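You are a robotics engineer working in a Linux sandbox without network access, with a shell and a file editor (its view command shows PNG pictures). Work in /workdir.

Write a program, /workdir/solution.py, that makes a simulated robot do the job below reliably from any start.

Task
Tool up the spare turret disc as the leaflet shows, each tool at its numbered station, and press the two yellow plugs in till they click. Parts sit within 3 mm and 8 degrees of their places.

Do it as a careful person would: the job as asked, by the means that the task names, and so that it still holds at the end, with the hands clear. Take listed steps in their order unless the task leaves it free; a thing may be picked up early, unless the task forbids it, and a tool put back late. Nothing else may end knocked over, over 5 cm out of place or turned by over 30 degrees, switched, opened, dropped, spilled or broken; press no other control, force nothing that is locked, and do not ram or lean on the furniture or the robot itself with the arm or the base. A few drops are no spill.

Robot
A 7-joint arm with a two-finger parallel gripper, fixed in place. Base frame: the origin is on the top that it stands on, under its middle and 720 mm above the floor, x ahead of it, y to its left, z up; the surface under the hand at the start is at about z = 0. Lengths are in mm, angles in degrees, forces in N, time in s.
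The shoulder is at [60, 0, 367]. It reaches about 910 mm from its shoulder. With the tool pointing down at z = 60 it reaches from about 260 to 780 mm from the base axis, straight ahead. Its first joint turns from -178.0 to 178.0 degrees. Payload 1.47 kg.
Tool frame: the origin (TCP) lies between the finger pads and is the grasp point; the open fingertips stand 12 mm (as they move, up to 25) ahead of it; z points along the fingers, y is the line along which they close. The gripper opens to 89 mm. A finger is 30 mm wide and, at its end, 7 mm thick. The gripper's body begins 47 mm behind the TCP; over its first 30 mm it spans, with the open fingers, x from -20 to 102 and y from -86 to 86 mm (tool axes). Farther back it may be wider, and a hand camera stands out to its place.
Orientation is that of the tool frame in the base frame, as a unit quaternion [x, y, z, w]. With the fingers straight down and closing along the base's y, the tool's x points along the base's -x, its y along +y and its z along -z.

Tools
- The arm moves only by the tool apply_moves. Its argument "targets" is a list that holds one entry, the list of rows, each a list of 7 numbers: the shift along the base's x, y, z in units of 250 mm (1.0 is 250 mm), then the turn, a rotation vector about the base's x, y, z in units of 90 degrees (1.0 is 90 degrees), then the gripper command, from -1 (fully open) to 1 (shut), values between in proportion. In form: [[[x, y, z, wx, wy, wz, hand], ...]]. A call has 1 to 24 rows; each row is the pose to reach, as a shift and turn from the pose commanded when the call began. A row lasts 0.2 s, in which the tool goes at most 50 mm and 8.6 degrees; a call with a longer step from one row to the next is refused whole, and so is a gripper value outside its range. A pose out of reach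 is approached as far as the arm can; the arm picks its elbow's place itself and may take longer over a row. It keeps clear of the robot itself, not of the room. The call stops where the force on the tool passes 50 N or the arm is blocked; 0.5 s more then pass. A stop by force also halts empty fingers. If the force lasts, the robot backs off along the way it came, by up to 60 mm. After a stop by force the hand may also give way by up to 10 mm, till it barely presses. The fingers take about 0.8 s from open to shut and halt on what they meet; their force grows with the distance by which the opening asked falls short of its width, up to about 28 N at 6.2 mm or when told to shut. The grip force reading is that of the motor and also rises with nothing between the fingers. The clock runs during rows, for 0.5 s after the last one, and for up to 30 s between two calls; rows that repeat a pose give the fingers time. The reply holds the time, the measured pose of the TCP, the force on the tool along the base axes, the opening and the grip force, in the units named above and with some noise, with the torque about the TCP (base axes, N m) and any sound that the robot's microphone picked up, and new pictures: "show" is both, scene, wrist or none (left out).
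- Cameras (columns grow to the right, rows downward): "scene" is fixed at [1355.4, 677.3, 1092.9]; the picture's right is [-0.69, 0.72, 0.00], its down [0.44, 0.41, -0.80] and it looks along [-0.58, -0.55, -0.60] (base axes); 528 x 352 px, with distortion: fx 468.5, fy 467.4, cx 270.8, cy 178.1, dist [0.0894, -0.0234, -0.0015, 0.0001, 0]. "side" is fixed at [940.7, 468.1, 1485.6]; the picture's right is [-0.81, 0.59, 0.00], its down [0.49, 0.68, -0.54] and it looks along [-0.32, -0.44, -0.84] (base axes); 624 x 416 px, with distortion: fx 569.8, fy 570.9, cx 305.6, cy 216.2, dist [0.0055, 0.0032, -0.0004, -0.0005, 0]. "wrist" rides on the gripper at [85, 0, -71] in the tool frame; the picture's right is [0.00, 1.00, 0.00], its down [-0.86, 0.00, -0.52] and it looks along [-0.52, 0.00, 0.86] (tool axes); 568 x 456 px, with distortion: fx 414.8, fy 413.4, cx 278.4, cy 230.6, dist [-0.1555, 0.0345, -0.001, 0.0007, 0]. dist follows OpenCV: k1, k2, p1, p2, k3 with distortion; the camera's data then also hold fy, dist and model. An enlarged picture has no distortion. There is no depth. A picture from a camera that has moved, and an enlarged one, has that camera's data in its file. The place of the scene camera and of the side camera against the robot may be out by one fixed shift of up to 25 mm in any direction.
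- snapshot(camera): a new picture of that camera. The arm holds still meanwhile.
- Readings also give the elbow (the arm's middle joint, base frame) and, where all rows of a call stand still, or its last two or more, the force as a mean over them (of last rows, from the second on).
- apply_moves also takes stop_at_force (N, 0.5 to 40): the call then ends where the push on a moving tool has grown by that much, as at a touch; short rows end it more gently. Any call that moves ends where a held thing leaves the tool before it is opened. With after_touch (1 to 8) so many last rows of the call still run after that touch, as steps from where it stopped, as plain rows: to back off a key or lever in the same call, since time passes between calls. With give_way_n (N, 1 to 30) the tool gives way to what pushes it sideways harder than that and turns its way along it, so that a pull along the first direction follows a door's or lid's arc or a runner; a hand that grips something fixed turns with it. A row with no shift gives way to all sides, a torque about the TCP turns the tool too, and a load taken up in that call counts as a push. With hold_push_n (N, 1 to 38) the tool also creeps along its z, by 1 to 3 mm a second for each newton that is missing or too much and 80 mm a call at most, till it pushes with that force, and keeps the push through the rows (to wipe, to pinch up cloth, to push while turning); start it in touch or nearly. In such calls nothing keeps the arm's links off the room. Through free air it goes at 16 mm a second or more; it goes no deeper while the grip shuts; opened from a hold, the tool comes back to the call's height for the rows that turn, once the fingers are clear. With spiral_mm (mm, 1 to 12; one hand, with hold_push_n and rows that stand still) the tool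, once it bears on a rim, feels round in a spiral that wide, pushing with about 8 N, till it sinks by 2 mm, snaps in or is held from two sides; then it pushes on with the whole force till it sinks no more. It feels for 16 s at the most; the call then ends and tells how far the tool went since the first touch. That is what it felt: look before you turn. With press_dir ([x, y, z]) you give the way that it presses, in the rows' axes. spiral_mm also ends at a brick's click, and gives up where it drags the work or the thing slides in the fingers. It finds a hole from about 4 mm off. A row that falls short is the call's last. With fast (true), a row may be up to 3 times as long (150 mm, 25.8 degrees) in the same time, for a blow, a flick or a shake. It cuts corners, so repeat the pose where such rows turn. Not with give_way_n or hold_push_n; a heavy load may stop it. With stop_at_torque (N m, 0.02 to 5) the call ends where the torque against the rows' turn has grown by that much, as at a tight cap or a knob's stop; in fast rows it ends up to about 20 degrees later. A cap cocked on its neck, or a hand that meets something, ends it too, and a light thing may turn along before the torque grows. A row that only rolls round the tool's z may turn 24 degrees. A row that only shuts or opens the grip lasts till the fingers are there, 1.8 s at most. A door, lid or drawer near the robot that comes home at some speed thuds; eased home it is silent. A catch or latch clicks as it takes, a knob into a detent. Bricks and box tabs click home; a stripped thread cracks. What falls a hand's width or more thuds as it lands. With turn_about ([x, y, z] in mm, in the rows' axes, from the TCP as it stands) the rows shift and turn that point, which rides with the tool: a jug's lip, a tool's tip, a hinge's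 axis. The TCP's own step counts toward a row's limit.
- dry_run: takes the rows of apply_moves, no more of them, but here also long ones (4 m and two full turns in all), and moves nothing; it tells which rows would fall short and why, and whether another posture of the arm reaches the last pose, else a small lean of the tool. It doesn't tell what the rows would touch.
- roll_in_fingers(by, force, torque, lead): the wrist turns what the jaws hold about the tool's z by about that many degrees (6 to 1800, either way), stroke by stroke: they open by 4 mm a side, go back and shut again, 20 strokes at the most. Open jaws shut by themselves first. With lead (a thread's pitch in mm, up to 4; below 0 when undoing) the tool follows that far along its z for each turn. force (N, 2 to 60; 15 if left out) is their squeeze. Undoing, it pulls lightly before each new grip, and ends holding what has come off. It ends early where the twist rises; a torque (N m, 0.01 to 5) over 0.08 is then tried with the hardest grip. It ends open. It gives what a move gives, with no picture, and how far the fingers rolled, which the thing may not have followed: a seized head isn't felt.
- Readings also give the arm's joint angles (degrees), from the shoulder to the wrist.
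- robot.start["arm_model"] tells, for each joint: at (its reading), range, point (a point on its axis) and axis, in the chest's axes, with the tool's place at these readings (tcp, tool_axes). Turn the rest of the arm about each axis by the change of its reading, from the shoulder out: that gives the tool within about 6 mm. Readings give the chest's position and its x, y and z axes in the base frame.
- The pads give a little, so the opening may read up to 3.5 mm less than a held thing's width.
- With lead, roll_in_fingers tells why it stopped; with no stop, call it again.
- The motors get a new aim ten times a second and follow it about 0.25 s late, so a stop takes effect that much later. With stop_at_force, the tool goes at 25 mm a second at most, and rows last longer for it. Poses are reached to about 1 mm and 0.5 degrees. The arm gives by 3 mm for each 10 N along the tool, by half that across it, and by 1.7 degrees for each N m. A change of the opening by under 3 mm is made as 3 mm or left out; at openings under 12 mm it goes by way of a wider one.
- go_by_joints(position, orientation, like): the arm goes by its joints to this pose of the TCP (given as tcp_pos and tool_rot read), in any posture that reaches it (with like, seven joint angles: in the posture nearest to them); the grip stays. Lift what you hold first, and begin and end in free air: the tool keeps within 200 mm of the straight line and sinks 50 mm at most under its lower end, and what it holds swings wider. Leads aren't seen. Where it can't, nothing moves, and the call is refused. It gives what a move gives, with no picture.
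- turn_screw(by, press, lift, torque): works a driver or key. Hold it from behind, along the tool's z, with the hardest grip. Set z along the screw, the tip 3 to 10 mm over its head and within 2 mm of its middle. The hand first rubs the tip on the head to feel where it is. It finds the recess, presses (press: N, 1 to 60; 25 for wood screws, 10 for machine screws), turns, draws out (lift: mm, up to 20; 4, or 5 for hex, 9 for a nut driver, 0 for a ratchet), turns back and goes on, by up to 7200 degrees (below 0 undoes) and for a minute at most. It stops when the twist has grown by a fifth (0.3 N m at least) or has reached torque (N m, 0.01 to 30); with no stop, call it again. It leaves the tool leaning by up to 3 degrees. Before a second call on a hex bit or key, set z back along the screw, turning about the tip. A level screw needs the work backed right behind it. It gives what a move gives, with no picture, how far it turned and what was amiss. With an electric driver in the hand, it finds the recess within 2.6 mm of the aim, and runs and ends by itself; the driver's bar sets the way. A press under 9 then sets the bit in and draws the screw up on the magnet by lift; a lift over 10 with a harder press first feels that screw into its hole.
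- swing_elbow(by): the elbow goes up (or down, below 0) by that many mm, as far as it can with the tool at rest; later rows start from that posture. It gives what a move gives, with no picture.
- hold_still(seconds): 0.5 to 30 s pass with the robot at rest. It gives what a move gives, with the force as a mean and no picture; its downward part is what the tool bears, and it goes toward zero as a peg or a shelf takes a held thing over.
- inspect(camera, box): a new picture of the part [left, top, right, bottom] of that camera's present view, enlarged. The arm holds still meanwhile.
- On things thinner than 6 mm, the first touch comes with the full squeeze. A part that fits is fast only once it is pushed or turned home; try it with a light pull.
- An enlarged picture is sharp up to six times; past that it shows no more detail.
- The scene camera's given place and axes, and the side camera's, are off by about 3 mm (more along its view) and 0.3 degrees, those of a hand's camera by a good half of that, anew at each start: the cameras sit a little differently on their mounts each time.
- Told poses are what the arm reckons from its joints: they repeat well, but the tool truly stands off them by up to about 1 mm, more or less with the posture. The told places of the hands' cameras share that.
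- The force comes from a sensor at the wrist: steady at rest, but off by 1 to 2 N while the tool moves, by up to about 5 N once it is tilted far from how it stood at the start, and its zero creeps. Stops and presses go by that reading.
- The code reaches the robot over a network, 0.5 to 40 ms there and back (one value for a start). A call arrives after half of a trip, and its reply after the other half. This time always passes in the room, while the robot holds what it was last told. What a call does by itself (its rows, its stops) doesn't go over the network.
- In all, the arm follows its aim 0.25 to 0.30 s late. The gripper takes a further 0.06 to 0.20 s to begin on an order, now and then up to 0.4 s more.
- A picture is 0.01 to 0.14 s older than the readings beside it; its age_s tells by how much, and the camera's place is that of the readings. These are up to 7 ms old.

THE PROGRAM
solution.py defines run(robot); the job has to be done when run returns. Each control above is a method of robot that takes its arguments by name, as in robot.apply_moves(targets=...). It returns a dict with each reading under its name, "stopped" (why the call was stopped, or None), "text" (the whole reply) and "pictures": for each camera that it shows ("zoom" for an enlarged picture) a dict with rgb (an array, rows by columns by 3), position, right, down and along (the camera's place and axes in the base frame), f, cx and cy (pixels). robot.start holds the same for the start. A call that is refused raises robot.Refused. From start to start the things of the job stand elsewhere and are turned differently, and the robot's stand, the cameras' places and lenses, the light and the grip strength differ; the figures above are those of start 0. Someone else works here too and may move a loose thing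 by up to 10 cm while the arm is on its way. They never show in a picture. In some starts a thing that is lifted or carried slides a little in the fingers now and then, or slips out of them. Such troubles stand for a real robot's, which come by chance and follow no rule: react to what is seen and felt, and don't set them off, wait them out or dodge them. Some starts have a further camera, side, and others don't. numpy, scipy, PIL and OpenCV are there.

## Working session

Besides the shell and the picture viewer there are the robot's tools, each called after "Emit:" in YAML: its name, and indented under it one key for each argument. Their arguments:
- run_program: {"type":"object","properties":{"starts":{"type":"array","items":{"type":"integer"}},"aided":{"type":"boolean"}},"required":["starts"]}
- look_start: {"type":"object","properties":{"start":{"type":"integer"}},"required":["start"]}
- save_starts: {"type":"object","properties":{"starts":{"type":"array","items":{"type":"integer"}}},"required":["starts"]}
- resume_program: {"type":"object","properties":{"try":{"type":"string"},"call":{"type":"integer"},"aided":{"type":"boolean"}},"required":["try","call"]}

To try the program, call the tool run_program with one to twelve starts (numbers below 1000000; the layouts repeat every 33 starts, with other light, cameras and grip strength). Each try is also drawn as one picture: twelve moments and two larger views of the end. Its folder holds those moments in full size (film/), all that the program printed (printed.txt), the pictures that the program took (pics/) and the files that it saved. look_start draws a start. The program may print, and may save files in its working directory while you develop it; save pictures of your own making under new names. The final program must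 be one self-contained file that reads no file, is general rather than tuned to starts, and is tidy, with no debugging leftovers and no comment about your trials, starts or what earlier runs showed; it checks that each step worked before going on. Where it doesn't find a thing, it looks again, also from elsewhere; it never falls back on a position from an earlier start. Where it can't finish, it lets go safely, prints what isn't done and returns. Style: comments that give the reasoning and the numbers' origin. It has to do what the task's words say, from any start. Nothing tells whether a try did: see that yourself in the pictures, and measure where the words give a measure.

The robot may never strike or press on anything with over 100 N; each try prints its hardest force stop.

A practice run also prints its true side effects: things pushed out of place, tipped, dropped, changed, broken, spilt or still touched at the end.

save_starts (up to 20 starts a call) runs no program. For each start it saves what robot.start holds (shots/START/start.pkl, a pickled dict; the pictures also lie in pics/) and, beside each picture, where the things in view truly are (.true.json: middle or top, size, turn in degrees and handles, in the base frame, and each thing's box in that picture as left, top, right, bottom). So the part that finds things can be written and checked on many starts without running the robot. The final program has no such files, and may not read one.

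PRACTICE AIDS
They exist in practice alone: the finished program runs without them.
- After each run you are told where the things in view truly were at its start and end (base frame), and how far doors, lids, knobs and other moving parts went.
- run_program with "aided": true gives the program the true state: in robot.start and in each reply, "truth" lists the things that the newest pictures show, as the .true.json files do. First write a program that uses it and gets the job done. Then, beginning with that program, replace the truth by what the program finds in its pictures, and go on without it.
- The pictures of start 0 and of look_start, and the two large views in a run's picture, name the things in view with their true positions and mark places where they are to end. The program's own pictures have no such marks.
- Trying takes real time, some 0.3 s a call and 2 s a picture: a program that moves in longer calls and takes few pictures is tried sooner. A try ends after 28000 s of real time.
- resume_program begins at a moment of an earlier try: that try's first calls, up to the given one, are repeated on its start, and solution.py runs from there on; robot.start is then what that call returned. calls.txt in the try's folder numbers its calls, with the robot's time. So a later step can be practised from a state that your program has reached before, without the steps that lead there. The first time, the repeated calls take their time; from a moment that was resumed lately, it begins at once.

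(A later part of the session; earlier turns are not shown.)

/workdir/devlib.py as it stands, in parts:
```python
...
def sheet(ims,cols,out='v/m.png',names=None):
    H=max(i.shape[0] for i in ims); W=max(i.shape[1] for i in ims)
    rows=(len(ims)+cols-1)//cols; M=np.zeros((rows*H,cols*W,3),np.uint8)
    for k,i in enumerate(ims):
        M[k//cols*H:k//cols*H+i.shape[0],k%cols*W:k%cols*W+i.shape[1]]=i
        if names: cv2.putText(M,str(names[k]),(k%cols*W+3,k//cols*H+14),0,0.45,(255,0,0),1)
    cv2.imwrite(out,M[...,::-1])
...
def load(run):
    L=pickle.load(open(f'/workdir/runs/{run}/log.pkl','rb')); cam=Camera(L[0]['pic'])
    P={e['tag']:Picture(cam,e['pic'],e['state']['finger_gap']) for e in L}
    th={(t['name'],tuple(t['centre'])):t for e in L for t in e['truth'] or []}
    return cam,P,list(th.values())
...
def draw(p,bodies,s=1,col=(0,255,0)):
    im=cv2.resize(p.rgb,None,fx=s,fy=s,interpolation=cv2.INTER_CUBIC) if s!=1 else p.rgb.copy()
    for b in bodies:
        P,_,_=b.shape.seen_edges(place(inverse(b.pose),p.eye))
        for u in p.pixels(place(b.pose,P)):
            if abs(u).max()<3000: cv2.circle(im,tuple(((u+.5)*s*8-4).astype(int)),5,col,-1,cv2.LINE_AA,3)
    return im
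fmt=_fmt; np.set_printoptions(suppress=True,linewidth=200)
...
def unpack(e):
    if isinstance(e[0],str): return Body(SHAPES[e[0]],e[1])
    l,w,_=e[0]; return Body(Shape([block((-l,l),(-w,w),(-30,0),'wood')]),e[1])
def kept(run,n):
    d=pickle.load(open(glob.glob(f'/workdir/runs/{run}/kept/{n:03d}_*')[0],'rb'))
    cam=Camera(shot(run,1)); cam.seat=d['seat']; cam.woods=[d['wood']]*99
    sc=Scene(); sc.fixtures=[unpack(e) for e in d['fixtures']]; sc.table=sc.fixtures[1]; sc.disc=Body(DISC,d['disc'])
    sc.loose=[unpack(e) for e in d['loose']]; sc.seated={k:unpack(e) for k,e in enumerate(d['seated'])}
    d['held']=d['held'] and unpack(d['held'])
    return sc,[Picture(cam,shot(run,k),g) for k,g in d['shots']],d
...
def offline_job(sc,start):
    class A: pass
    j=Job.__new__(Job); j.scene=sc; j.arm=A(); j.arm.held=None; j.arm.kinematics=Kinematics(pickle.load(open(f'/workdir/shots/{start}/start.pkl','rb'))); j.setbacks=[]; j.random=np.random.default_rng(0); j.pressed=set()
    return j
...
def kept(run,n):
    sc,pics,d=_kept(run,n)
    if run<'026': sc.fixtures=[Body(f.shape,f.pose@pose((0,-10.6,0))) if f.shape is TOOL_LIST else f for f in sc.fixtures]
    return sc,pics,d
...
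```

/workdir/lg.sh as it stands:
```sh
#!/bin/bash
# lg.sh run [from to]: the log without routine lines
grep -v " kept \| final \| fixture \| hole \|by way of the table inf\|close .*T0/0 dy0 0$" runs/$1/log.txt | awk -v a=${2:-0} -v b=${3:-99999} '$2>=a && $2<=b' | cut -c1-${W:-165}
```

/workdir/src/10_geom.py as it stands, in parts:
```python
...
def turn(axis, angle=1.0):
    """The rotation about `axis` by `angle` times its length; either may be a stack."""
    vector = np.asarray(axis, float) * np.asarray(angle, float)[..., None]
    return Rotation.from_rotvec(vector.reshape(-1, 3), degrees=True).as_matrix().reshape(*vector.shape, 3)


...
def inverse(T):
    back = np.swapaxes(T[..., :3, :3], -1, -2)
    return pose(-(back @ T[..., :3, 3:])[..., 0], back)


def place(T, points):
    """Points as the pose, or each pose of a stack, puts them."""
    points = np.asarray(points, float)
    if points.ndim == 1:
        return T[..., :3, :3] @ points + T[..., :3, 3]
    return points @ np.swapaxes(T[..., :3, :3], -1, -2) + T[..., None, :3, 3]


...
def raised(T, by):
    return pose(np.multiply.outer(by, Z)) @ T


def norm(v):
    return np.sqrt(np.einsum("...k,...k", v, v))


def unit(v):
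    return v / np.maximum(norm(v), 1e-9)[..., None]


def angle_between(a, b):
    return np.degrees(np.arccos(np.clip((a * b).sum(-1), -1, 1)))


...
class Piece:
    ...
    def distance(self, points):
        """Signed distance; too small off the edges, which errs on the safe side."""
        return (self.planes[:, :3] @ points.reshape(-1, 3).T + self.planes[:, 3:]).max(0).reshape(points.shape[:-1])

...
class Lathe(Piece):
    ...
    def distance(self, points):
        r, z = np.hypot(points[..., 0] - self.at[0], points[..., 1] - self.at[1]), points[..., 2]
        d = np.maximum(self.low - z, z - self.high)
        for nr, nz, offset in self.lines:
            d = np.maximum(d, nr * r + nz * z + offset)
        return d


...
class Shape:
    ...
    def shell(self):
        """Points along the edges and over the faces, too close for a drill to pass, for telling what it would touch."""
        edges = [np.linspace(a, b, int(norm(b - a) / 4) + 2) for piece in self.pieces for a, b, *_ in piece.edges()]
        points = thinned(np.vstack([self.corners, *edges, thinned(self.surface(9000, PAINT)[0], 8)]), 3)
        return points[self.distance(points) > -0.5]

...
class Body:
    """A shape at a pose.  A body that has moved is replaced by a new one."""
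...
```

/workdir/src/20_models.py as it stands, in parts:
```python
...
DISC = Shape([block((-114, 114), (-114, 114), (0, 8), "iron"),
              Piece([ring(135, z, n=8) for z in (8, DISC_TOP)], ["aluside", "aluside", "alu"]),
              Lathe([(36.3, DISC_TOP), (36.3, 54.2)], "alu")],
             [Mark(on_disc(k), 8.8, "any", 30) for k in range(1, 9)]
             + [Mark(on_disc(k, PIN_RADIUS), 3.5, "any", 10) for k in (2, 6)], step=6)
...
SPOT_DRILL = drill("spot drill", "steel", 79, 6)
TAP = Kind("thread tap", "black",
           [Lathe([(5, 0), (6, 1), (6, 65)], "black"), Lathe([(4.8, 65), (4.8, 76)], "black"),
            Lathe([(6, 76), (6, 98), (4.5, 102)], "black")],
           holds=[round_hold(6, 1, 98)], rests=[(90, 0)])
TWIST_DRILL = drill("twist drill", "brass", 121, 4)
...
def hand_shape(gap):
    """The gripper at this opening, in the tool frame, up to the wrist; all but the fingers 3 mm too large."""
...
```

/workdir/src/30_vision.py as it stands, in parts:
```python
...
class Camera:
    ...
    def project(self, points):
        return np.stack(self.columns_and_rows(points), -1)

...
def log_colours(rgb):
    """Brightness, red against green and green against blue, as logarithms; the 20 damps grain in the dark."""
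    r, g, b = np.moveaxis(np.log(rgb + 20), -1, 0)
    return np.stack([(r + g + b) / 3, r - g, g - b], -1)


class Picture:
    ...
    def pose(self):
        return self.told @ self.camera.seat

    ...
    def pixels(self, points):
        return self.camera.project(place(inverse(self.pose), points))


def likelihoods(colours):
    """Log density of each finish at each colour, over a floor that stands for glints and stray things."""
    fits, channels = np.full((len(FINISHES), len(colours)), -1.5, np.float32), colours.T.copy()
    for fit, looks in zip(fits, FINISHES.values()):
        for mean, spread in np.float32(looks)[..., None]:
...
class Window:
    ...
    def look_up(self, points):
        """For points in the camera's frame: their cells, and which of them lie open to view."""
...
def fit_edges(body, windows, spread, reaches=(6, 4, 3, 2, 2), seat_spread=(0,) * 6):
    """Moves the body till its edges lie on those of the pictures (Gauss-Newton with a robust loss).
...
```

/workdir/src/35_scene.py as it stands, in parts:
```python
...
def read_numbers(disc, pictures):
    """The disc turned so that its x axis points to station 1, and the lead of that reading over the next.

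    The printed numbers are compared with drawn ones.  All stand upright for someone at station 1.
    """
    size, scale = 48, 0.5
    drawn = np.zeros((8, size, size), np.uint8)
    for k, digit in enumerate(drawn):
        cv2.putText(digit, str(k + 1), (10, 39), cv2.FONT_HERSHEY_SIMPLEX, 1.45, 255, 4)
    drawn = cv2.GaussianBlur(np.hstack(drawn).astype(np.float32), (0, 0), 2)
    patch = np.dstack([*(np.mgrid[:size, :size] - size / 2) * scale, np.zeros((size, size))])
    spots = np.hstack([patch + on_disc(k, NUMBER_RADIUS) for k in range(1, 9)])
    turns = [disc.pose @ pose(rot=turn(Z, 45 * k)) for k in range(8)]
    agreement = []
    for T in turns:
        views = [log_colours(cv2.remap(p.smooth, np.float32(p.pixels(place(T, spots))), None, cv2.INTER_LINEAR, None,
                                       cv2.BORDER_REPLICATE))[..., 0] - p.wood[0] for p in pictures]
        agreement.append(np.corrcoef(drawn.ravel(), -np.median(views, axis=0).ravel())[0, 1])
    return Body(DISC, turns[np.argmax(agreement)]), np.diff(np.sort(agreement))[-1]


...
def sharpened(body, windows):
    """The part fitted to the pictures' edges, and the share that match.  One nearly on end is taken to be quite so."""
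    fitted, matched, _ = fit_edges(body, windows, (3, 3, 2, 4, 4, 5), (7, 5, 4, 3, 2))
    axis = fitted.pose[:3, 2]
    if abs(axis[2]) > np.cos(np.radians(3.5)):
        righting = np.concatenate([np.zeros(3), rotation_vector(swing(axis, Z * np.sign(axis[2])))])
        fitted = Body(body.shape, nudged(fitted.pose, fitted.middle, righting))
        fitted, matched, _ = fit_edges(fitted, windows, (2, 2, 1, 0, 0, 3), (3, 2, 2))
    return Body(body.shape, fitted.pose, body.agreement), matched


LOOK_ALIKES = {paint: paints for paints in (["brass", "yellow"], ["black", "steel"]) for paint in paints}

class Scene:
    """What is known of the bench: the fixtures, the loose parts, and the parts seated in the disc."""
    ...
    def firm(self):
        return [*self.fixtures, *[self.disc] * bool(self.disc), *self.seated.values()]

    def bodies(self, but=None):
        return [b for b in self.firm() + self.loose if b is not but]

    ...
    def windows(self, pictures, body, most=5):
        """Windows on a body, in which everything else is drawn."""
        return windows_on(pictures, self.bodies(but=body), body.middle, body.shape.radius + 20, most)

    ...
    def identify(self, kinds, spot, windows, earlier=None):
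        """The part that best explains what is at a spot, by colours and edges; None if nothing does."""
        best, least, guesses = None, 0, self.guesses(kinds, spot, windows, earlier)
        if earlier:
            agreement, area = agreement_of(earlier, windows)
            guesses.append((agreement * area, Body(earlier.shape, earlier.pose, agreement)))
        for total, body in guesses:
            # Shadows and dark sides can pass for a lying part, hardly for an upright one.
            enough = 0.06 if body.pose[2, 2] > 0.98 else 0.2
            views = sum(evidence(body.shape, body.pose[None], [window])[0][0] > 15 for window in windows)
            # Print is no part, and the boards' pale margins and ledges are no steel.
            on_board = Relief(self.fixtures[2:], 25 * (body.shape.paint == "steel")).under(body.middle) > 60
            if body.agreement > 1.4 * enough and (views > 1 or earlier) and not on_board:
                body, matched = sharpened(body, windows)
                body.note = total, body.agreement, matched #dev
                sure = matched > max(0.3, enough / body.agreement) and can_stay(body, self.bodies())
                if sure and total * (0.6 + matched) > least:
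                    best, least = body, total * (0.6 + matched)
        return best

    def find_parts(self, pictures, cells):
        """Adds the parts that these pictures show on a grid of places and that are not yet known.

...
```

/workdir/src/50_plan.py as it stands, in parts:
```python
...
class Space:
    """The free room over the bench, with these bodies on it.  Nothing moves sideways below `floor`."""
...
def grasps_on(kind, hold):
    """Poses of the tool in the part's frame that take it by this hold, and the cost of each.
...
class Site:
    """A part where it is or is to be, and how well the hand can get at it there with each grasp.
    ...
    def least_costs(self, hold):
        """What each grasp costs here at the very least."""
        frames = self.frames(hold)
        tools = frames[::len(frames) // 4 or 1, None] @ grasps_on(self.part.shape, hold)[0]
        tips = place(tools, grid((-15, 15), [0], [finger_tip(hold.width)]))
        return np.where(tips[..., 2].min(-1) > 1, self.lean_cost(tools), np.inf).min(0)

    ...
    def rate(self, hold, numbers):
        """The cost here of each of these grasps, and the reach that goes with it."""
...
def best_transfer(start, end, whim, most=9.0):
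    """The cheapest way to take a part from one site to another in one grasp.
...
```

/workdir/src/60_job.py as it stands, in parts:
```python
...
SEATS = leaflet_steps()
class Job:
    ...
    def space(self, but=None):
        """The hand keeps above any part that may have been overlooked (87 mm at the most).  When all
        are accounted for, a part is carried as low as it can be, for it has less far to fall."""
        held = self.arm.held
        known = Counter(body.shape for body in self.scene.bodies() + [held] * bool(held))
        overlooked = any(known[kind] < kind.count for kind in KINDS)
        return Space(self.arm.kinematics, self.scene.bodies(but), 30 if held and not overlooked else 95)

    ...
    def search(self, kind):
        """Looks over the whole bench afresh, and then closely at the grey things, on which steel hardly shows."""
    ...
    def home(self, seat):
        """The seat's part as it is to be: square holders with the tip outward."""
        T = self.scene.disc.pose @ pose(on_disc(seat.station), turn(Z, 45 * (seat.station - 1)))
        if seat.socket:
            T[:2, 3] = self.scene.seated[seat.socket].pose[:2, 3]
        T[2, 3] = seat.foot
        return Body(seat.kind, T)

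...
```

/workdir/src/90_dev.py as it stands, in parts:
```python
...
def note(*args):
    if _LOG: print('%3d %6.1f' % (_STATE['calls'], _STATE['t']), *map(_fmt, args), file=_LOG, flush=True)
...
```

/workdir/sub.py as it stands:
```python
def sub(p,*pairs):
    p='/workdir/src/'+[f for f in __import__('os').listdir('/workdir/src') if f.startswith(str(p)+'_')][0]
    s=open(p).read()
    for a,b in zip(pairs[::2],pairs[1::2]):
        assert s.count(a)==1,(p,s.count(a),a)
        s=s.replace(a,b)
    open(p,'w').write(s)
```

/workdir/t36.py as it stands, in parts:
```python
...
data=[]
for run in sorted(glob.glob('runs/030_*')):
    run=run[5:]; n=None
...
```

View /workdir/v/m.png

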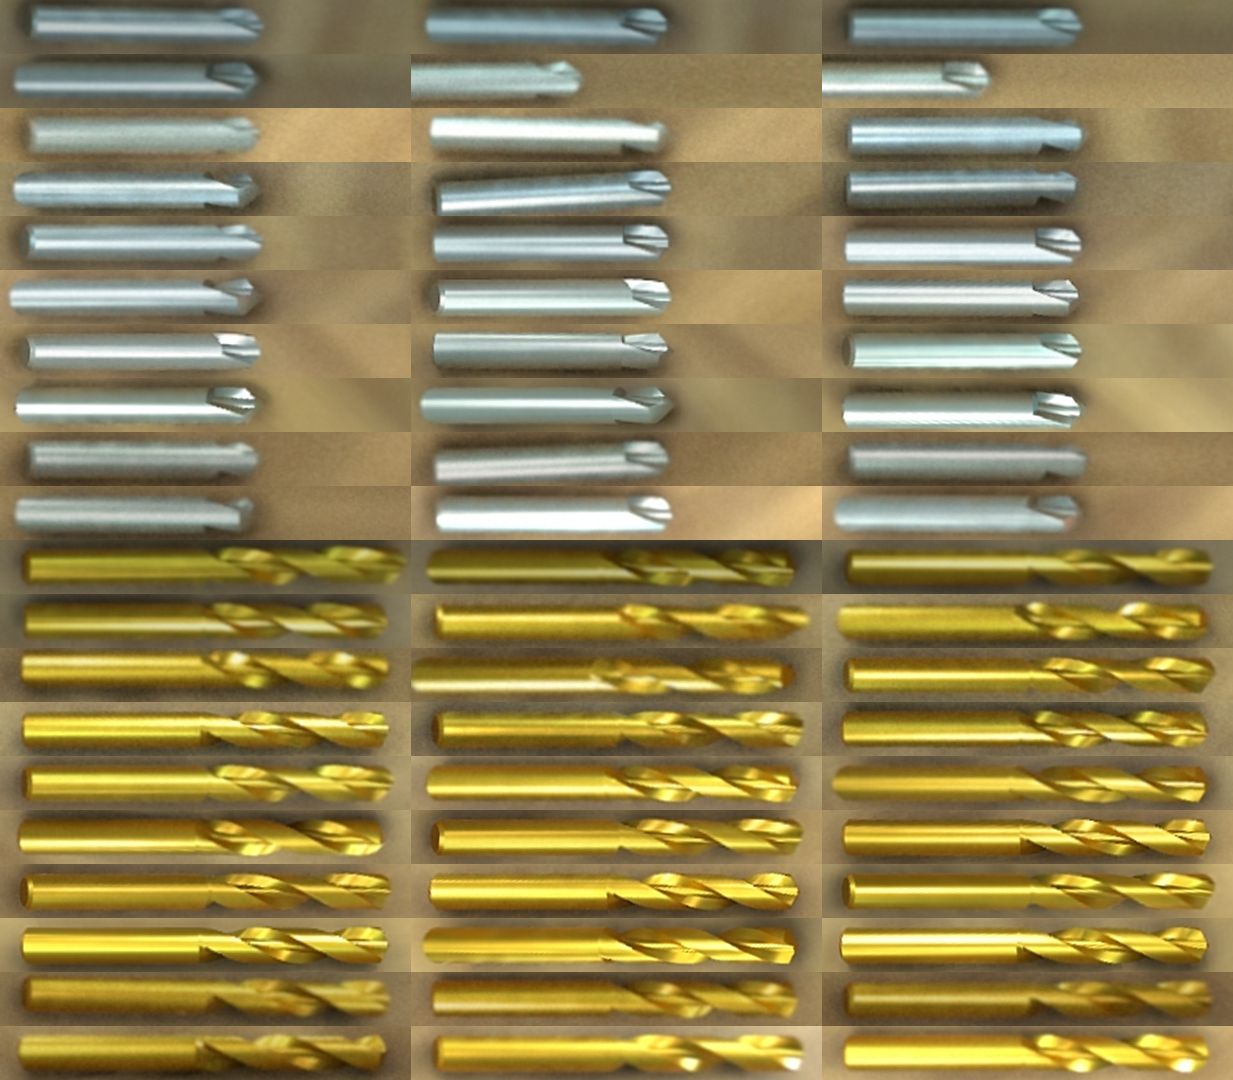

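```bash
cd /workdir && python3 - <<'EOF'
from sub import sub
sub(35, '''LOOK_ALIKES =''', '''def shank_first(tool, windows):
    """A fallen drill or tap, turned end for end if need be: a shank looks the same all along, flutes do not."""
    def roughness(T):
        total = count = 0
        for window in windows:
            picture, axis = window.picture, T[:3, 2]
            aside = unit(np.cross(axis, picture.eye - T[:3, 3]))
            # A strip along the first third, short of the end face and of the outline.
            strip = T[:3, 3] + np.arange(8, 0.3 * tool.shape.length)[:, None, None] * axis + np.arange(-4, 5)[:, None] * aside
            shows = window.look_up(place(inverse(picture.pose), strip))[1]
            both, colours = shows[3:] & shows[:-3], picture.colours_at(strip)
            total, count = total + norm(colours[3:] - colours[:-3])[both].sum(), count + both.sum()
        return total / count if count > 40 else np.nan

    other = Body(tool.shape, tool.pose @ pose(tool.shape.length * Z, turn(X, 180)), tool.agreement)
    other.note = getattr(tool, "note", 0); tool.rough = roughness(tool.pose), roughness(other.pose) #dev
    return other if roughness(tool.pose) > 1.2 * roughness(other.pose) else tool


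LOOK_ALIKES =''',
'''        views = [log_colours(cv2.remap(p.smooth, np.float32(p.pixels(place(T, spots))), None, cv2.INTER_LINEAR, None,
                                       cv2.BORDER_REPLICATE))[..., 0] - p.wood[0] for p in pictures]
''', '''        views = [picture.colours_at(place(T, spots))[..., 0] for picture in pictures]
''')
sub(30, '''        return self.camera.project(place(inverse(self.pose), points))
''', '''        return self.camera.project(place(inverse(self.pose), points))

    def colours_at(self, points):
        """The colours, against the table's wood, at a grid of points."""
        rgb = cv2.remap(self.smooth, np.float32(self.pixels(points)), None, cv2.INTER_LINEAR, None, cv2.BORDER_REPLICATE)
        return log_colours(rgb) - self.wood
''')
EOF
cat > t37.py <<'EOF'
exec(open('/workdir/devlib.py').read())
R={}
for run,n,k,T in pickle.load(open('lying.pkl','rb')):
    sc,P,d=kept(run,n); b=[b for b in sc.loose if np.allclose(b.pose,T)][0]; W=sc.windows(P,b)
    f=sharpened(Body(b.shape,b.pose@pose(b.shape.length*Z,turn(X,180))),W)[0]; b=sharpened(b,W)[0]
    shank_first(b,W); shank_first(f,W)
    R.setdefault(k,[]).append((b.rough[1]/b.rough[0],f.rough[0]/f.rough[1]))
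for k,r in R.items():
    r=np.array(r); print(k); print(np.sort(r[:,0]).round(1)); print(np.sort(r[:,1]).round(1))
EOF
python3 t37.py
```

```text
spot drill
[ 1.1  1.5  2.3  2.9  3.   3.1  3.2  3.3  3.4  4.1  4.3  5.3  5.3  5.7  6.1  6.2  6.9  7.   7.1  7.1  7.2  7.3  8.1  8.7  9.9 10.1 10.2 10.4 12.7 12.8 14.1 16.1]
[ 1.1  1.9  2.1  2.3  2.3  2.6  2.8  3.   3.1  3.1  3.2  3.6  4.4  4.5  4.5  4.7  5.1  5.2  5.6  5.7  5.8  6.   6.2  6.5  7.1  7.4  8.9  9.  10.1 10.9 13.2 15.5]
thread tap
[3.  3.1 3.1 3.1 3.3 3.3 3.9 3.9 4.  4.1 4.2 4.3 4.5 4.7 4.8 4.9 5.  5.2 5.3 5.3 5.4 5.4 5.4 5.5 5.7 5.7 5.8 5.8 6.  8.2]
[2.9 3.  3.1 3.1 3.3 3.3 3.8 3.8 4.  4.1 4.1 4.3 4.5 4.6 4.7 4.9 5.  5.1 5.2 5.3 5.3 5.3 5.4 5.5 5.6 5.7 5.7 5.7 5.9 7.9]
twist drill
[ 4.8  5.   5.4  5.4  5.6  5.7  5.7  5.8  6.   6.   6.   6.2  6.5  6.8  8.2  8.2  8.2  8.5  8.7  9.   9.1  9.1  9.3  9.4  9.6  9.9 10.3 10.3 10.6 10.6 10.6 14.2]
[ 4.7  4.9  5.1  5.4  5.5  5.6  5.7  5.7  5.8  5.8  5.9  6.6  6.8  6.9  6.9  7.7  8.   8.   8.4  9.1  9.1  9.2  9.3  9.3  9.5  9.9 10.  10.1 10.5 10.6 11.  15.4]
```

```bash
cd /workdir && python3 - <<'EOF'
from sub import sub
sub(35, '''                    best, least = body, total * (0.6 + matched)
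        return best
''', '''                    best, least = body, total * (0.6 + matched)
        if best and best.shape in (SPOT_DRILL, TAP, TWIST_DRILL) and best.pose[2, 2] < 0.9:
            return shank_first(best, windows)
        return best
''', '''    other.note = getattr(tool, "note", 0); tool.rough = roughness(tool.pose), roughness(other.pose) #dev
    return other if roughness(tool.pose) > 1.2 * roughness(other.pose) else tool
''', '''    note("rough", tool.shape.name, roughness(tool.pose), roughness(other.pose)) #dev
    return sharpened(other, windows)[0] if roughness(tool.pose) > 1.2 * roughness(other.pose) else tool
''')
EOF
grep -h "LAID spot" runs/030_start51/log.txt; W=210 ./lg.sh 030_start55 660 740; grep -n -B8 "can't get at" runs/030_start56/log.txt | cut -c1-190
```

```text
 52  112.2 LAID spot drill [-19.9 -440.0 6.9] ok [29.7 -0.1 -0.2]
 56  117.7 LAID spot drill [9.9 -440.0 6.7] ok [-0.7 0.0 0.1]
128  241.6 LAID spot drill [460.9 59.5 6.8] ok [-0.3 0.5 -1.0]
132  247.0 LAID spot drill [460.6 60.0 5.7] ok [-0.2 -0.9 -1.1]
368  669.6     close sleeve [  63 -164   25] e[-0.4 -0.0 -0.1] T0/0 dy0 (665.67 0.80 0.73)
368  669.6 direct 3.32
368  669.6 grasp 28 [-2.5 0.0 56.3] lean 22.50 22.50 gap 38.00 46.00 short 1.79 [-90 5 0 170 2 27 0] [-55 24 1 122 2 56 4]
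370  673.4 hover [0.4 0.0 0.0] 0.74 0.70 565.69 brass [63.0, -164.0, 25.0] y180 T0
372  678.3 gap 28.10 [0.4 0.0 0.2]
376  683.1 held (0.74 (0.93 820.23)) choice 0 1.00 moved [-0.1 0.1 0.0] 0.14 ERR [-0.3 -0.4 0.5] T0/0
378  684.6 held (0.73 (0.94 768.33)) choice 0 1.00 moved [0.0 -0.0 0.0] 0.08 ERR [-0.4 0.3 0.3] T0/0
379  685.6 aim [0.4 0.3] short 1.53 
380  688.3 left 0.67 brass [299.0, -321.0, 113.0] y-148 T0 round [300.0, -320.0, 52.0] y135 T0
383  691.0 after False 0.72 408.66 brass [300.0, -320.0, 77.0] y-148 T0 round [300.0, -320.0, 52.0] y135 T0
387  696.2 claimed sleeve at station 5
387  696.2 ==== sleeve at station 1
391  703.3     close sleeve [154 -87  19] e[-0.2 -0.5 -0.3] T0/0 dy0 (1106.06 0.95 0.73)
391  703.3 direct inf
391  703.3 shove None
391  703.3 TROUBLE the hand can't get at the sleeve
392  711.1 ==== sleeve at station 1
396  716.3     close sleeve [  49 -344   19] e[0.0 0.4 -0.2] T0/0 dy0 (1483.07 0.88 0.72)
396  716.3 direct 2.40
396  716.3 grasp 28 [2.0 0.0 46.5] lean 0.00 0.00 gap 46.00 46.00 short 7.77 [-92 20 0 153 0 7 2] [-30 -5 -0 167 0 17 -0]
398  720.1 hover [0.1 -0.2 0.0] 0.72 0.92 809.81 brass [49.0, -344.0, 19.0] y80 T0
400  725.0 gap 27.70 [-0.1 0.0 0.1]
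403  729.1 held (0.68 (0.80 772.93)) choice 0 1.00 moved [0.1 -0.0 0.1] 0.24 ERR [-0.2 -0.3 -0.5] T0/0
405  730.7 held (0.74 (0.85 698.27)) choice 0 1.00 moved [0.1 -0.0 0.1] 0.07 ERR [-0.3 0.4 -0.0] T0/0
406  731.8 aim [0.5 0.0] short 7.91 
407  733.9 left 7.69 round [300.0, -140.0, 52.0] y30 T0 brass [300.0, -141.0, 114.0] y144 T0
410  736.5 after False 0.82 344.28 round [300.0, -140.0, 52.0] y30 T0 brass [300.0, -140.0, 77.0] y141 T0
397-536  968.9 ==== spot drill at station 1
398-540  976.1 kept 109 close pics [171, 172]
399-540  976.1     close spot drill [ 261 -400    6] e[-3.6 -3.2 -4.7] T90/90 dy0 (1504.76 0.90 0.43)
400-540  976.1 direct inf
401-540  976.1 by way of the table inf inf
402-540  976.1 by way of the table inf inf
403-540  976.1 by way of the table inf inf
404-540  976.1 shove None
405:540  976.1 TROUBLE the hand can't get at the spot drill
--
408-546  988.4     close thread tap [320 361   6] e[0.7 -1.0 0.5] T90/90 dy0 (1819.94 0.83 0.68)
409-551  999.0 kept 111 close pics [175, 176]
410-551  999.0     close spot drill [ 261 -400    6] e[-3.8 -3.5 -4.1] T90/90 dy0 (1552.78 0.89 0.42)
411-551  999.0 direct inf
412-551  999.0 by way of the table inf inf
413-551  999.0 by way of the table inf inf
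414-551  999.0 by way of the table inf inf
415-551  999.0 shove None
416:551  999.0 TROUBLE the hand can't get at the spot drill
```

```bash
cd /workdir && W=170 ./lg.sh 030_start55 740 900 | grep -v "held\|aim\|hover\|gap \[" | head -50; echo; W=170 ./lg.sh 030_start56 990 1200 | grep -v "held\|aim\|hover" | head -40; grep -n "spot" runs/030_start56/log.txt | cut -c1-150 | head -20
```

```text
414  740.9 ==== sleeve at station 7
418  750.4     close sleeve [ 107 -323   19] e[-0.4 -0.2 -0.4] T0/0 dy0 (1555.10 0.90 0.69)
418  750.4 direct 2.19
418  750.4 grasp 28 [0.0 -0.0 46.5] lean 0.00 0.00 gap 46.00 46.00 short 7.77 [-82 19 0 156 0 5 -7] [-35 13 0 143 0 24 -5]
422  759.5 gap 27.40 [0.2 0.0 0.1]
429  768.4 left 7.79 round [390.0, -230.0, 52.0] y148 T0 brass [389.0, -231.0, 113.0] y-106 T0
432  771.1 after False 0.80 378.27 round [390.0, -230.0, 52.0] y148 T0 brass [390.0, -230.0, 77.0] y-103 T0
436  775.7 ==== sleeve at station 3
440  785.1     close sleeve [154 -87  19] e[-0.2 -0.4 -0.4] T0/0 dy0 (1038.20 0.96 0.73)
440  785.1 direct 6.45
440  785.1 grasp 28 [23.1 0.0 39.4] lean 37.50 37.50 gap 33.00 46.00 short 11.85 [0 19 -11 165 -32 33 -2] [-65 22 1 131 7 64 6]
445  796.2 gap 28.10 [0.2 -0.0 0.4]
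454  807.8 left 10.60 brass [210.0, -230.0, 113.0] y-165 T0 round [210.0, -230.0, 52.0] y173 T0
456  810.1   .. stops so far: 1, the hardest at 93 N stopped in row 4: the force on the tool changed by as much as was asked; the commanded pose now lies on the row's lin
456  810.1 feel 0.65 True
457  811.7   .. stops so far: 1, the hardest at 93 N stopped in row 5: the force on the tool changed by as much as was asked; the commanded pose now lies on the row's lin
457  811.7 feel -0.97 True
459  813.9   .. stops so far: 1, the hardest at 93 N stopped in row 2: the force on the tool changed by as much as was asked; the commanded pose now lies on the row's lin
462  816.6 after False 0.80 352.32 brass [210.0, -230.0, 77.0] y-165 T0 round [210.0, -230.0, 52.0] y173 T0
466  821.6 ==== countersink at station 5
470  832.5     close countersink [ -90 -336   44] e[-0.4 0.2 -0.1] T0/0 dy0 (1575.88 0.95 0.63)
470  832.5 direct 2.08
470  832.5 grasp 25.00 [1.2 0.0 79.1] lean 7.50 7.50 gap 43.00 43.00 short 0.00 [-113 17 -0 143 -1 27 -5] [-54 12 0 136 1 39 5]
474  841.6 gap 24.30 [0.3 0.0 -0.1]
482  854.7   .. stops so far: 1, the hardest at 93 N stopped in row 17: the force on the tool changed by as much as was asked; the commanded pose now lies on the row's li
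482  854.7 left 0.64 brass [300.0, -320.0, 77.0] y-148 T0 round [300.0, -320.0, 52.0] y135 T0 counte[299.0, -319.0, 149.0] y-86 T0
485  857.4 after True 0.63 501.73 brass [300.0, -320.0, 77.0] y-148 T0 round [300.0, -320.0, 52.0] y135 T0 counte[299.0, -319.0, 100.0] y-85 T0
485  857.4 ==== spot drill at station 1
489  864.8     close spot drill [-259 -300    6] e[-0.9 -0.8 -0.0] T90/90 dy0 (1649.40 0.97 0.77)
489  864.8 direct inf
489  864.8 by way of the table 0.95 5.64
489  864.8 grasp 12 [-20.9 -0.0 37.0] lean 0.11 0.00 gap 30.00 30.00 short 0.00 [-137 32 -0 133 -0 14 -2] [-80 33 0 131 0 15 -80]
493  875.5 gap 11.80 [-0.7 -0.0 -0.3]
498  885.0   .. stops so far: 1, the hardest at 93 N stopped in row 6: the force on the tool changed by as much as was asked; the commanded pose now lies on the row's lin
500  887.7 ==== spot drill at station 1
505  893.9     close spot drill [ 140 -440    6] e[-0.5 -0.2 -0.9] T90/90 dy0 (1538.98 0.92 0.71)
505  893.9 direct 5.63
505  893.9 grasp 12 [25.6 0.0 58.9] lean 30.11 60.00 gap 30.00 30.00 short 10.04 [-53 40 -14 119 -29 39 140] [-22 39 -1 109 -7 92 -5]

551  999.0     close spot drill [ 261 -400    6] e[-3.8 -3.5 -4.1] T90/90 dy0 (1552.78 0.89 0.42)
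551  999.0 direct inf
551  999.0 shove None
551  999.0 TROUBLE the hand can't get at the spot drill
552 1001.2 ==== spot drill at station 1
556 1006.4     close spot drill [ 261 -400    6] e[-0.9 0.1 -0.4] T91/90 dy0 (1551.20 0.90 0.40)
556 1006.4 direct 5.61
556 1006.4 grasp 12 [23.2 0.0 56.8] lean 53.51 37.50 gap 30.00 30.00 short 10.34 [-18 46 -23 123 -62 42 156] [40 24 -3 123 -13 68 -13]
562 1019.0 gap 11.80 [-0.1 -0.0 0.2]
572 1033.7 left 40.37 spot d[346.0, 147.0, 145.0] y-24 T2 round [347.0, 148.0, 52.0] y-57 T0 brass [347.0, 148.0, 77.0] y35 T0
573 1048.7 left after spiral 6.70
576 1051.1 after False 0.75 252.38 spot d[346.0, 149.0, 96.0] y-20 T0 round [346.0, 149.0, 52.0] y-57 T0 brass [346.0, 149.0, 77.0] y34 T0
580 1056.0 ==== thread tap at station 7
584 1064.9     close thread tap [320 361   6] e[0.5 -1.2 0.3] T90/90 dy0 (1894.83 0.84 0.71)
584 1064.9 direct 4.85
584 1064.9 grasp 12 [25.6 -0.0 62.0] lean 30.33 60.00 gap 30.00 30.00 short 6.99 [64 40 -4 150 8 -40 9] [51 47 -10 97 -34 85 -30]
588 1073.5 gap 11.80 [0.2 0.0 -0.8]
597 1087.7 left 3.79 brass [474.0, 148.0, 77.0] y150 T0 round [474.0, 148.0, 52.0] y67 T0 thread[474.0, 146.0, 156.0] y45 T1
600 1090.4 after False 0.33 372.30 brass [474.0, 148.0, 77.0] y150 T0 round [474.0, 148.0, 52.0] y67 T0 thread[474.0, 148.0, 107.0] y46 T0
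605 1097.5 ==== twist drill at station 3
630 1129.0     search twist drill [  40 -340    6] e[0.8 -2.8 -2.8] T92/90 dy0 (5763.46 0.92 0.54)
630 1129.0 ==== twist drill at station 3
634 1137.0     close twist drill [  40 -340    6] e[0.1 0.1 0.6] T89/90 dy0 (2176.69 0.84 0.56)
634 1137.0 direct 4.62
634 1137.0 grasp 12 [25.0 0.0 61.8] lean 22.18 67.50 gap 30.00 30.00 short 5.09 [-96 34 1 164 -2 -40 -3] [-24 41 5 112 22 91 14]
638 1145.7 gap 11.80 [0.1 -0.0 0.1]
647 1160.0 left 5.32 brass [347.0, 22.0, 77.0] y-163 T0 round [347.0, 22.0, 52.0] y47 T0 twist [345.0, 23.0, 167.0] y-180 T1
650 1162.5 after False 0.83 49.20 brass [347.0, 21.0, 77.0] y-163 T0 round [347.0, 22.0, 52.0] y47 T0 twist [347.0, 21.0, 117.0] y179 T0
662 1184.2 end: real 1692.92 cpu 210.24 MB 272
10: 38   90.7     close spot drill [ 207 -127   45] e[0.2 0.1 1.1] T0/0 dy0 (596.33 0.70 0.41)
14: 40   95.4 hover [-0.5 -0.0 0.0] 0.44 0.71 353.88 spot d[207.0, -127.0, 45.0] y-135 T0
19: 55  121.8     close spot drill [ 262 -401    6] e[-0.8 -0.5 -1.3] T86/90 dy0 (1633.01 0.97 0.42)
20: 55  121.8 LAID spot drill [261.0 -401.4 6.9] ok [0.3 -0.0 -2.3]
22: 59  127.3     close spot drill [ 262 -401    6] e[-0.0 0.1 0.3] T89/90 dy0 (1564.00 0.93 0.54)
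23: 59  127.3 LAID spot drill [261.2 -401.5 4.7] ok [0.8 0.5 1.6]
57:114  234.9 hover [-0.2 -0.0 0.0] 0.65 0.97 804.62 spot d[262.0, -401.0, 6.0] y-90 T90
62:128  258.1     close spot drill [ 261 -400    6] e[-1.5 0.5 -1.2] T91/90 dy0 (1609.71 0.96 0.43)
63:128  258.1 LAID spot drill [260.5 -400.1 6.3] ok [-0.9 0.6 -1.5]
65:132  263.8     close spot drill [ 261 -400    6] e[-1.3 0.1 -1.4] T91/90 dy0 (1574.34 0.94 0.41)
66:132  263.8 LAID spot drill [259.5 -399.5 4.8] ok [0.2 -0.5 -0.3]
176:265  483.9     close EXTRA spot drill [736.2 176.6 9.2] T95 (874.18 0.60 0.35)
178:290  515.7     search spot drill [ 261 -400    6] e[-4.1 -2.5 0.5] T91/90 dy0 (3944.60 0.92 0.51)
180:290  515.7     search WRONG spot drill for thread tap [320 361   6] e[11.0 10.3 -1.2] T89/90 dy0 (2811.37 0.65 0.86)
397:536  968.9 ==== spot drill at station 1
399:540  976.1     close spot drill [ 261 -400    6] e[-3.6 -3.2 -4.7] T90/90 dy0 (1504.76 0.90 0.43)
405:540  976.1 TROUBLE the hand can't get at the spot drill
406:541  978.4 ==== spot drill at station 1
410:551  999.0     close spot drill [ 261 -400    6] e[-3.8 -3.5 -4.1] T90/90 dy0 (1552.78 0.89 0.42)
416:551  999.0 TROUBLE the hand can't get at the spot drill
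```

```bash
cd /workdir && python3 - <<'EOF'
from sub import sub
sub(35, '''        fitted, matched, _ = fit_edges(fitted, windows, (2, 2, 1, 0, 0, 3), (3, 2, 2))
''', '''        fitted, matched, _ = fit_edges(fitted, windows, (2, 2, 1, 0, 0, 3), (3, 2, 2))
    sunk = -place(fitted.pose, body.shape.corners)[:, 2].min()
    if sunk > 1.5:  # into the table: it has slid along the line of sight
        fitted, matched, _ = fit_edges(Body(body.shape, raised(fitted.pose, sunk)), windows, (3, 3, 0, 0, 0, 3), (7, 5, 3, 2))
''')
EOF
grep -n "kept.*close" runs/030_start55/log.txt | awk '$1 ~ /:(391|440)$/'; W=200 ./lg.sh 024_start22 355 420 | head -30; cat > t38.py <<'EOF'
exec(open('/workdir/devlib.py').read())
for run,call in (('030_start55',391),('030_start55',440)):
    n=[int(re.search(r'kept (\d+)',l).group(1)) for l in open(f'runs/{run}/log.txt') if l.split()[0]==str(call) and 'kept' in l][0]
    sc,P,d=kept(run,n); j=offline_job(sc,22)
    part=min(sc.loose,key=lambda b:norm(b.middle-d['about'])); print(part.middle)
    S=Site(j.space(but=part),part)
    for h in part.shape.holds:
        own=grasps_on(part.shape,h)[1]; ks=np.flatnonzero(np.isfinite(S.least_costs(h))); t=time.time()
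        r=S.rate(h,list(ks)); c=np.array([x[0] for x in r])+own[ks]
        print(h.width,len(ks),np.isfinite(c).sum(),time.time()-t)
        for k in np.argsort(c)[:4]:
            if np.isfinite(c[k]): R=r[k][1]; print('   ',fmt(c[k]),fmt(own[ks[k]]),fmt(R.tool[:3,3]),fmt(R.tool[:3,2]),fmt(R.tool[:3,1]),R.gap,fmt(R.joints))
sheet([draw(p,sc.fixtures[:1]+[part],2) for p in P],2)
EOF
python3 t38.py
```

```text
286:391  703.3 kept 80 close pics [124, 125]
339:440  785.1 kept 93 close pics [142, 143]
216  357.2     close sleeve [154 -87  19] e[-0.8 -0.4 0.2] T0/0 dy0 (918.69 0.95 0.69)
216  357.2 direct 5.84
216  357.2 grasp 28 [19.1 0.0 47.2] lean 37.50 37.50 gap 33.00 46.00 short 7.55 [-8 17 -8 164 -27 36 -3] [-72 32 5 113 21 67 25]
219  364.0 hover [-0.3 0.2 0.0] 0.70 0.98 240.34 brass [154.0, -87.0, 19.0] y-67 T0
220  368.0   .. stops so far: 1, the hardest at 50 N stopped in row 2: the force on the tool passed its limit at 50 N (the readings are from after the stop); the commanded pose is now the measured one
221  369.1 gap 27.20 [2.0 -0.0 3.9]
226  376.9 held (0.65 (0.88 361.14)) choice 0 0.00 moved [0.4 -0.4 -0.6] 0.30 ERR [-0.3 0.5 -0.2] T0/1
228  378.2 held (0.67 (0.94 405.89)) choice 0 0.00 moved [0.1 0.1 -0.0] -0.10 ERR [-0.7 1.0 -0.3] T0/1
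229  379.4 aim [0.2 0.1] short 0.00
230  382.3 left -0.41 brass [299.0, -320.0, 114.0] y174 T1 round [300.0, -320.0, 52.0] y126 T0
233  385.4 after True 0.83 385.05 brass [299.0, -320.0, 77.0] y176 T0 round [300.0, -320.0, 52.0] y126 T0
233  385.4 ==== sleeve at station 1
237  390.7     close sleeve [  49 -344   19] e[-0.6 1.1 -0.6] T0/0 dy0 (1688.87 0.92 0.68)
237  390.7 direct 2.40
237  390.7 grasp 28 [2.0 0.0 46.5] lean 0.00 0.00 gap 46.00 46.00 short 7.77 [-92 20 -0 153 -0 7 -1] [-30 -5 0 168 -0 17 -0]
239  398.0 hover [0.7 0.0 0.0] 0.67 0.92 816.92 brass [49.0, -344.0, 19.0] y80 T0
241  402.9 gap 27.50 [-0.1 0.0 0.1]
244  407.1 held (0.66 (0.92 656.20)) choice 0 0.00 moved [-0.2 0.2 -0.0] -0.11 ERR [-1.0 0.3 -0.8] T0/0
246  408.2 held (0.69 (0.89 671.52)) choice 0 0.00 moved [0.1 -0.0 0.0] 0.13 ERR [-1.4 -0.2 -0.2] T0/0
247  409.4 aim [0.8 0.2] short 7.67
248  411.6 left 7.33 round [300.0, -140.0, 52.0] y-154 T0 brass [300.0, -140.0, 114.0] y141 T0
251  414.3 after False 0.87 365.16 round [300.0, -140.0, 52.0] y-154 T0 brass [300.0, -140.0, 77.0] y138 T0
255  419.1 claimed sleeve at station 1
255  419.1 ==== sleeve at station 7
[153.65928909 -86.98372013  18.63019171]
28 2514 0 2.1089696884155273
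20 0 0 5.602836608886719e-05
38 0 0 2.7418136596679688e-05
[153.80240322 -87.51781144  18.68210555]
28 2530 0 1.953145980834961
20 0 0 3.647804260253906e-05
38 0 0 2.4080276489257812e-05Traceback (most recent call last):
  File "/workdir/t38.py", line 13, in <module>
    sheet([draw(p,sc.fixtures[:1]+[part],2) for p in P],2)
           ~~~~^^^^^^^^^^^^^^^^^^^^^^^^^^^^
  File "<string>", line 31, in draw
  File "/workdir/src/10_geom.py", line 277, in seen_edges
    ways = unit(eye - rows[:, :3])
                      ~~~~^^^^^^^
IndexError: too many indices for array: array is 1-dimensional, but 2 were indexed
```

```bash
cd /workdir && cat > t39.py <<'EOF'
exec(open('/workdir/devlib.py').read())
ims=[]
for run,n in (('030_start55',80),('030_start55',93)):
    sc,P,d=kept(run,n)
    for p in P:
        im=p.rgb.copy()
        for z,c in ((102,(255,0,0)),(67,(0,255,0)),(0,(0,0,255))):
            pts=np.linspace((139,-134,z),(139,221,z),80); pts=np.vstack([pts,np.linspace((139,-134,z),(-148,-134,z),60)])
            for u in p.pixels(pts):
                if abs(u).max()<2000: cv2.circle(im,tuple(u.astype(int)),1,c,-1)
        ims.append(im)
sheet(ims,2)
EOF
python3 t39.py; ls runs/030_start55/film | head -20
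```

```text
00_0s.png
01_44s.png
02_97s.png
03_136s.png
04_174s.png
05_246s.png
06_311s.png
07_440s.png
08_554s.png
09_768s.png
10_900s.png
11_1054s.png
```

View /workdir/v/m.png

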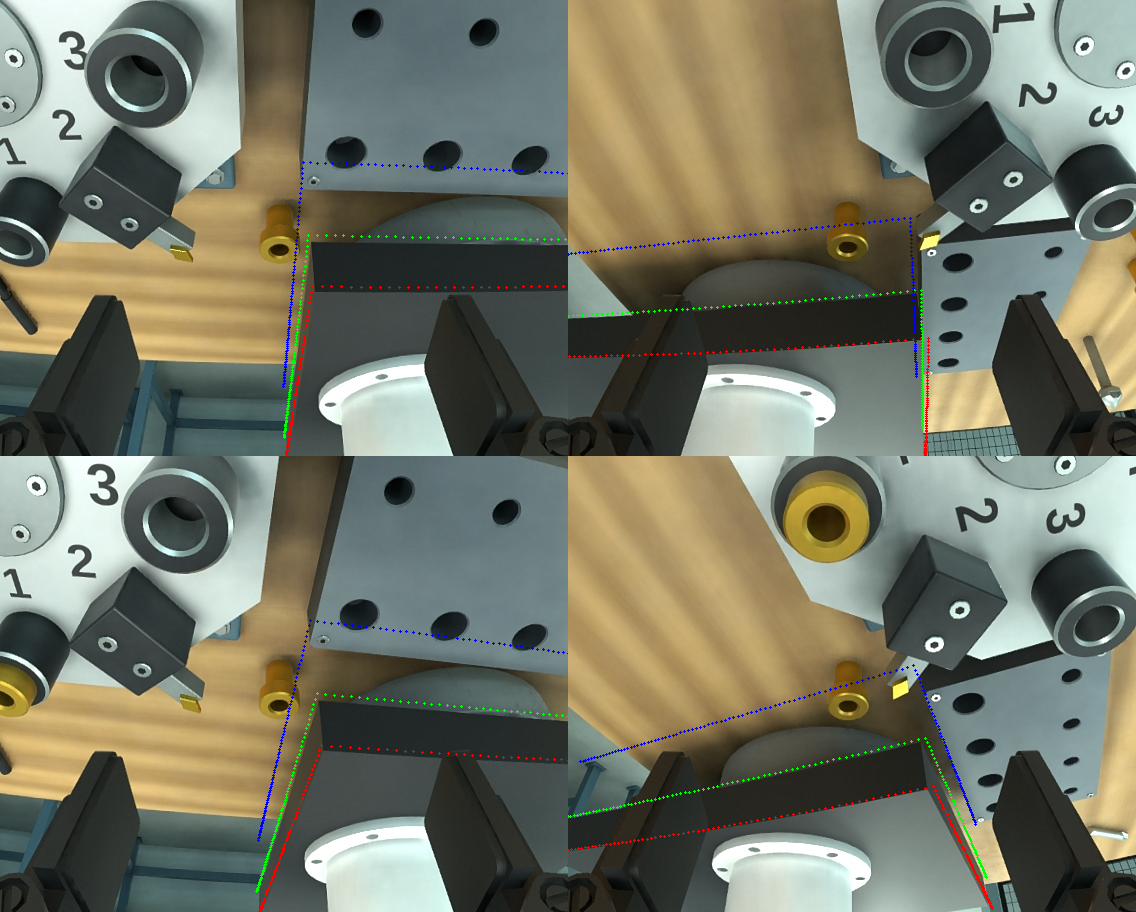

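```bash
cd /workdir && cat t12.py | head -30; cat > t40.py <<'EOF'
exec(open('/workdir/devlib.py').read())
# how hard is each part to get at, with the disc empty and as full as it is when the part is due?
seen=set()
for run in sorted(glob.glob('runs/02[3457]_*'))+sorted(glob.glob('runs/030_*')):
    run=run[5:]; start=int(run.split('start')[1]); lay=start%33
    if lay in seen or not glob.glob(f'runs/{run}/kept/001_*'): continue
    seen.add(lay)
    d=pickle.load(open(glob.glob(f'runs/{run}/kept/001_*')[0],'rb'))
    sc=Scene(); sc.fixtures=[unpack(e) for e in d['fixtures']]; sc.table=sc.fixtures[1]; sc.disc=Body(DISC,d['disc']); sc.loose=[unpack(e) for e in d['loose']]
    j=offline_job(sc,lay); order=[s.kind for s in SEATS]; homes=[]
    for s in SEATS: sc.seated[s]=j.home(s); homes.append(sc.seated[s])
    sc.seated={}; out=[]; t=time.time()
    for part in sc.loose:
        last=max(k for k,kind in enumerate(order) if kind is part.shape); c=[]
        for extra,others in (([],[b for b in sc.loose if b is not part]),(homes[:last],[b for b in sc.loose if b is not part and order.index(b.shape)>last])):
            S=Site(Space(j.arm.kinematics,sc.firm()+extra+others,95),part); c.append(best_transfer(S,S,lambda n:np.zeros(n)).cost)
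        if max(c)>4.5: out.append('%s %s T%d %.1f->%.1f'%(part.shape.name,np.int_(part.middle),angle_between(part.pose[:3,2],Z),*c))
    print(lay,'%.0fs'%(time.time()-t),' | '.join(out),flush=True)
EOF
timeout 570 python3 t40.py
```

```text
# planner completeness on random placements
from devlib import *
half=int(sys.argv[1]); rnd=np.random.default_rng(half+int(os.environ.get('SEED',0))*2); N=int(os.environ.get('N',2))
only=os.environ.get('K')
for run,st in [(('015_start13',13),('015_start14',14)),(('015_start5',5),('015_start1',1))][half]:
    sc,pics,d=kept(run,1); del pics; sc.loose=[]
    j=offline_job(sc,st)
    for K in [PLUG,SQUARE,ROUND,SLEEVE,COUNTERSINK,SPOT_DRILL,TWIST_DRILL]:
        if only and only not in K.name: continue
        for rest in K.rests:
            for n in range(N):
                seats=[s for s in SEATS if s.kind is K]; seat=seats[rnd.integers(len(seats))]
                sc.seated={}
                for s in SEATS[:SEATS.index(seat)]: sc.seated[s]=j.home(s)
                G=Relief(sc.firm(),0)
                while True:
                    at=sc.disc.pose[:3,3]+np.r_[rnd.uniform(-480,480,2),0]
                    T=pose(at,turn(Z,rnd.uniform(0,360))@rest)@pose(-K.middle); P=place(T,K.shell); T=raised(T,-P[:,2].min()); P=place(T,K.shell)
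                    if G.under(P).max()<1 and sc.table.shape.distance(place(inverse(sc.table.pose),at-Z))<0 and 200<norm(at-[60,0,0])<760: break
                part=Body(K,T); out=[]; t0=time.process_time(); near=[m for m in (3,10,20,40,80,999) if m==999 or Relief(sc.firm(),m).under(P).max()>1][0]
                for step in range(5):
                    sc.loose=[part]; tr,direct=j.plan(part,seat)
                    if not tr.hold: out.append('STUCK'); break
                    out.append('%s%d(%.1f l%d/%d)'%('' if direct else 'table T%d '%angle_between(tr.end.part.pose[:3,2],Z),tr.hold.width,tr.cost,angle_between(tr.start.tool[:3,2],-Z),angle_between(tr.end.tool[:3,2],-Z)))
                    if direct: break
                    part=tr.end.part
                else: out.append('LOOP')
                dt=time.process_time()-t0
                if len(out)>1 or 'STUCK' in out or dt>8 or tr.cost>5 or os.environ.get('ALL'):
                    print(st,K.name[:6],'st',seat.station,'T%d'%angle_between(T[:3,2],Z),'h%d'%heading(T[2,:3]),at[:2].round(),'r%d'%norm(at-[60,0,0]),'near',near,*out,'%.0fs'%dt,flush=True)
10 22s 
11 18s 
12 24s 
2 17s 
3 18s 
4 15s 
6 17s 
7 28s 
8 19s 
9 24s 
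15 19s 
16 20s 
17 18s 
18 11s 
19 17s 
20 37s 
21 17s 
22 18s sleeve [153 -87  18] T0 3.5->7.0 | sleeve [  61 -164   24] T0 6.6->6.6
23 34s 
24 17s 
0 16s 
13 15s spot drill [  56 -641   41] T78 inf->inf
25 20s 
26 19s 
27 44s 
28 22s 
29 21s 
```

```bash
cd /workdir && cat > t41.py <<'EOF'
exec(open('/workdir/devlib.py').read())
run='024_start22'
n=[int(re.search(r'kept (\d+)',l).group(1)) for l in open(f'runs/{run}/log.txt') if l.split()[0]=='219' and 'kept' in l][0]
sc,P,d=kept(run,n); j=offline_job(sc,22)
T=d['tool'].copy(); T[:3,3]=[172.3,-82.7,51.8]; H=hand_shape(33)
print(fmt(T[:3,:3].T))
for b in sc.bodies():
    pts=place(T,H.shell); dist=b.shape.distance(place(inverse(b.pose),pts)); k=dist.argmin()
    if dist[k]<15: print(getattr(b.shape,'name',len(b.shape.pieces)),fmt(b.middle),'%.1f'%dist[k],'hand point',fmt(H.shell[k]),'at',fmt(pts[k]))
sheet([draw(p,[b for b in sc.loose+list(sc.seated.values())],2) for p in P],1)
EOF
python3 t41.py; sed -n '/^21[78] /p;/^22[0-2] /p' runs/024_start22/moves.txt | cut -c1-170
```

```text
[0.8 0.2 -0.6 0.2 -1.0 -0.0 -0.6 -0.1 -0.8]
3 [-5.3 43.5 200.0] 1.7 hand point [-15.0 -23.5 24.5] at [140.7 -66.1 41.7]
square holder [223.9 -154.7 52.5] 1.2 hand point [-7.5 54.2 -37.9] at [201.8 -131.5 86.2]
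sleeve [153.2 -87.4 19.2] 2.4 hand point [-7.5 16.5 24.5] at [155.8 -103.6 37.0]
217  363.1 14 [-9.7 110.1 -36.7] [12.5 21.4 87.6]  -> [170.9, -82.5, 136.5] [0.4, 0.1, 0.0] 33.2 [-41 -12 31 168 -12 57 -17]
218  364.0 2 [0.8 -0.4 -9.0] [0.2 0.0 -0.3]  -> [172.8, -82.5, 127.5] [0.0, 0.2, -0.2] 33.2 [-43 -8 31 168 -14 55 -15]
220  368.0 2 [-1.3 -0.1 -80.0] [-0.0 -0.3 0.4] {'stop_at_force': 7} -> [172.3, -82.7, 51.8] [0.2, 0.9, -0.4] 33.2 [-43 17 23 163 -42 42 9] stops so far: 1, the hardest at
221  369.1 1 [0.0 0.0 0.0] [0.0 0.0 0.0]  -> [172.4, -82.7, 51.9] [0.4, 0.7, 0.0] 27.2 [-43 17 23 163 -42 42 9] stops so far: 1, the hardest at 50 N
222  370.5 4 [0.0 0.0 35.0] [0.0 -0.0 -0.0]  -> [172.2, -82.7, 87.1] [0.3, 0.2, -0.9] 27.2 [-44 5 28 166 -28 47 -3] stops so far: 1, the hardest at 50 N
```

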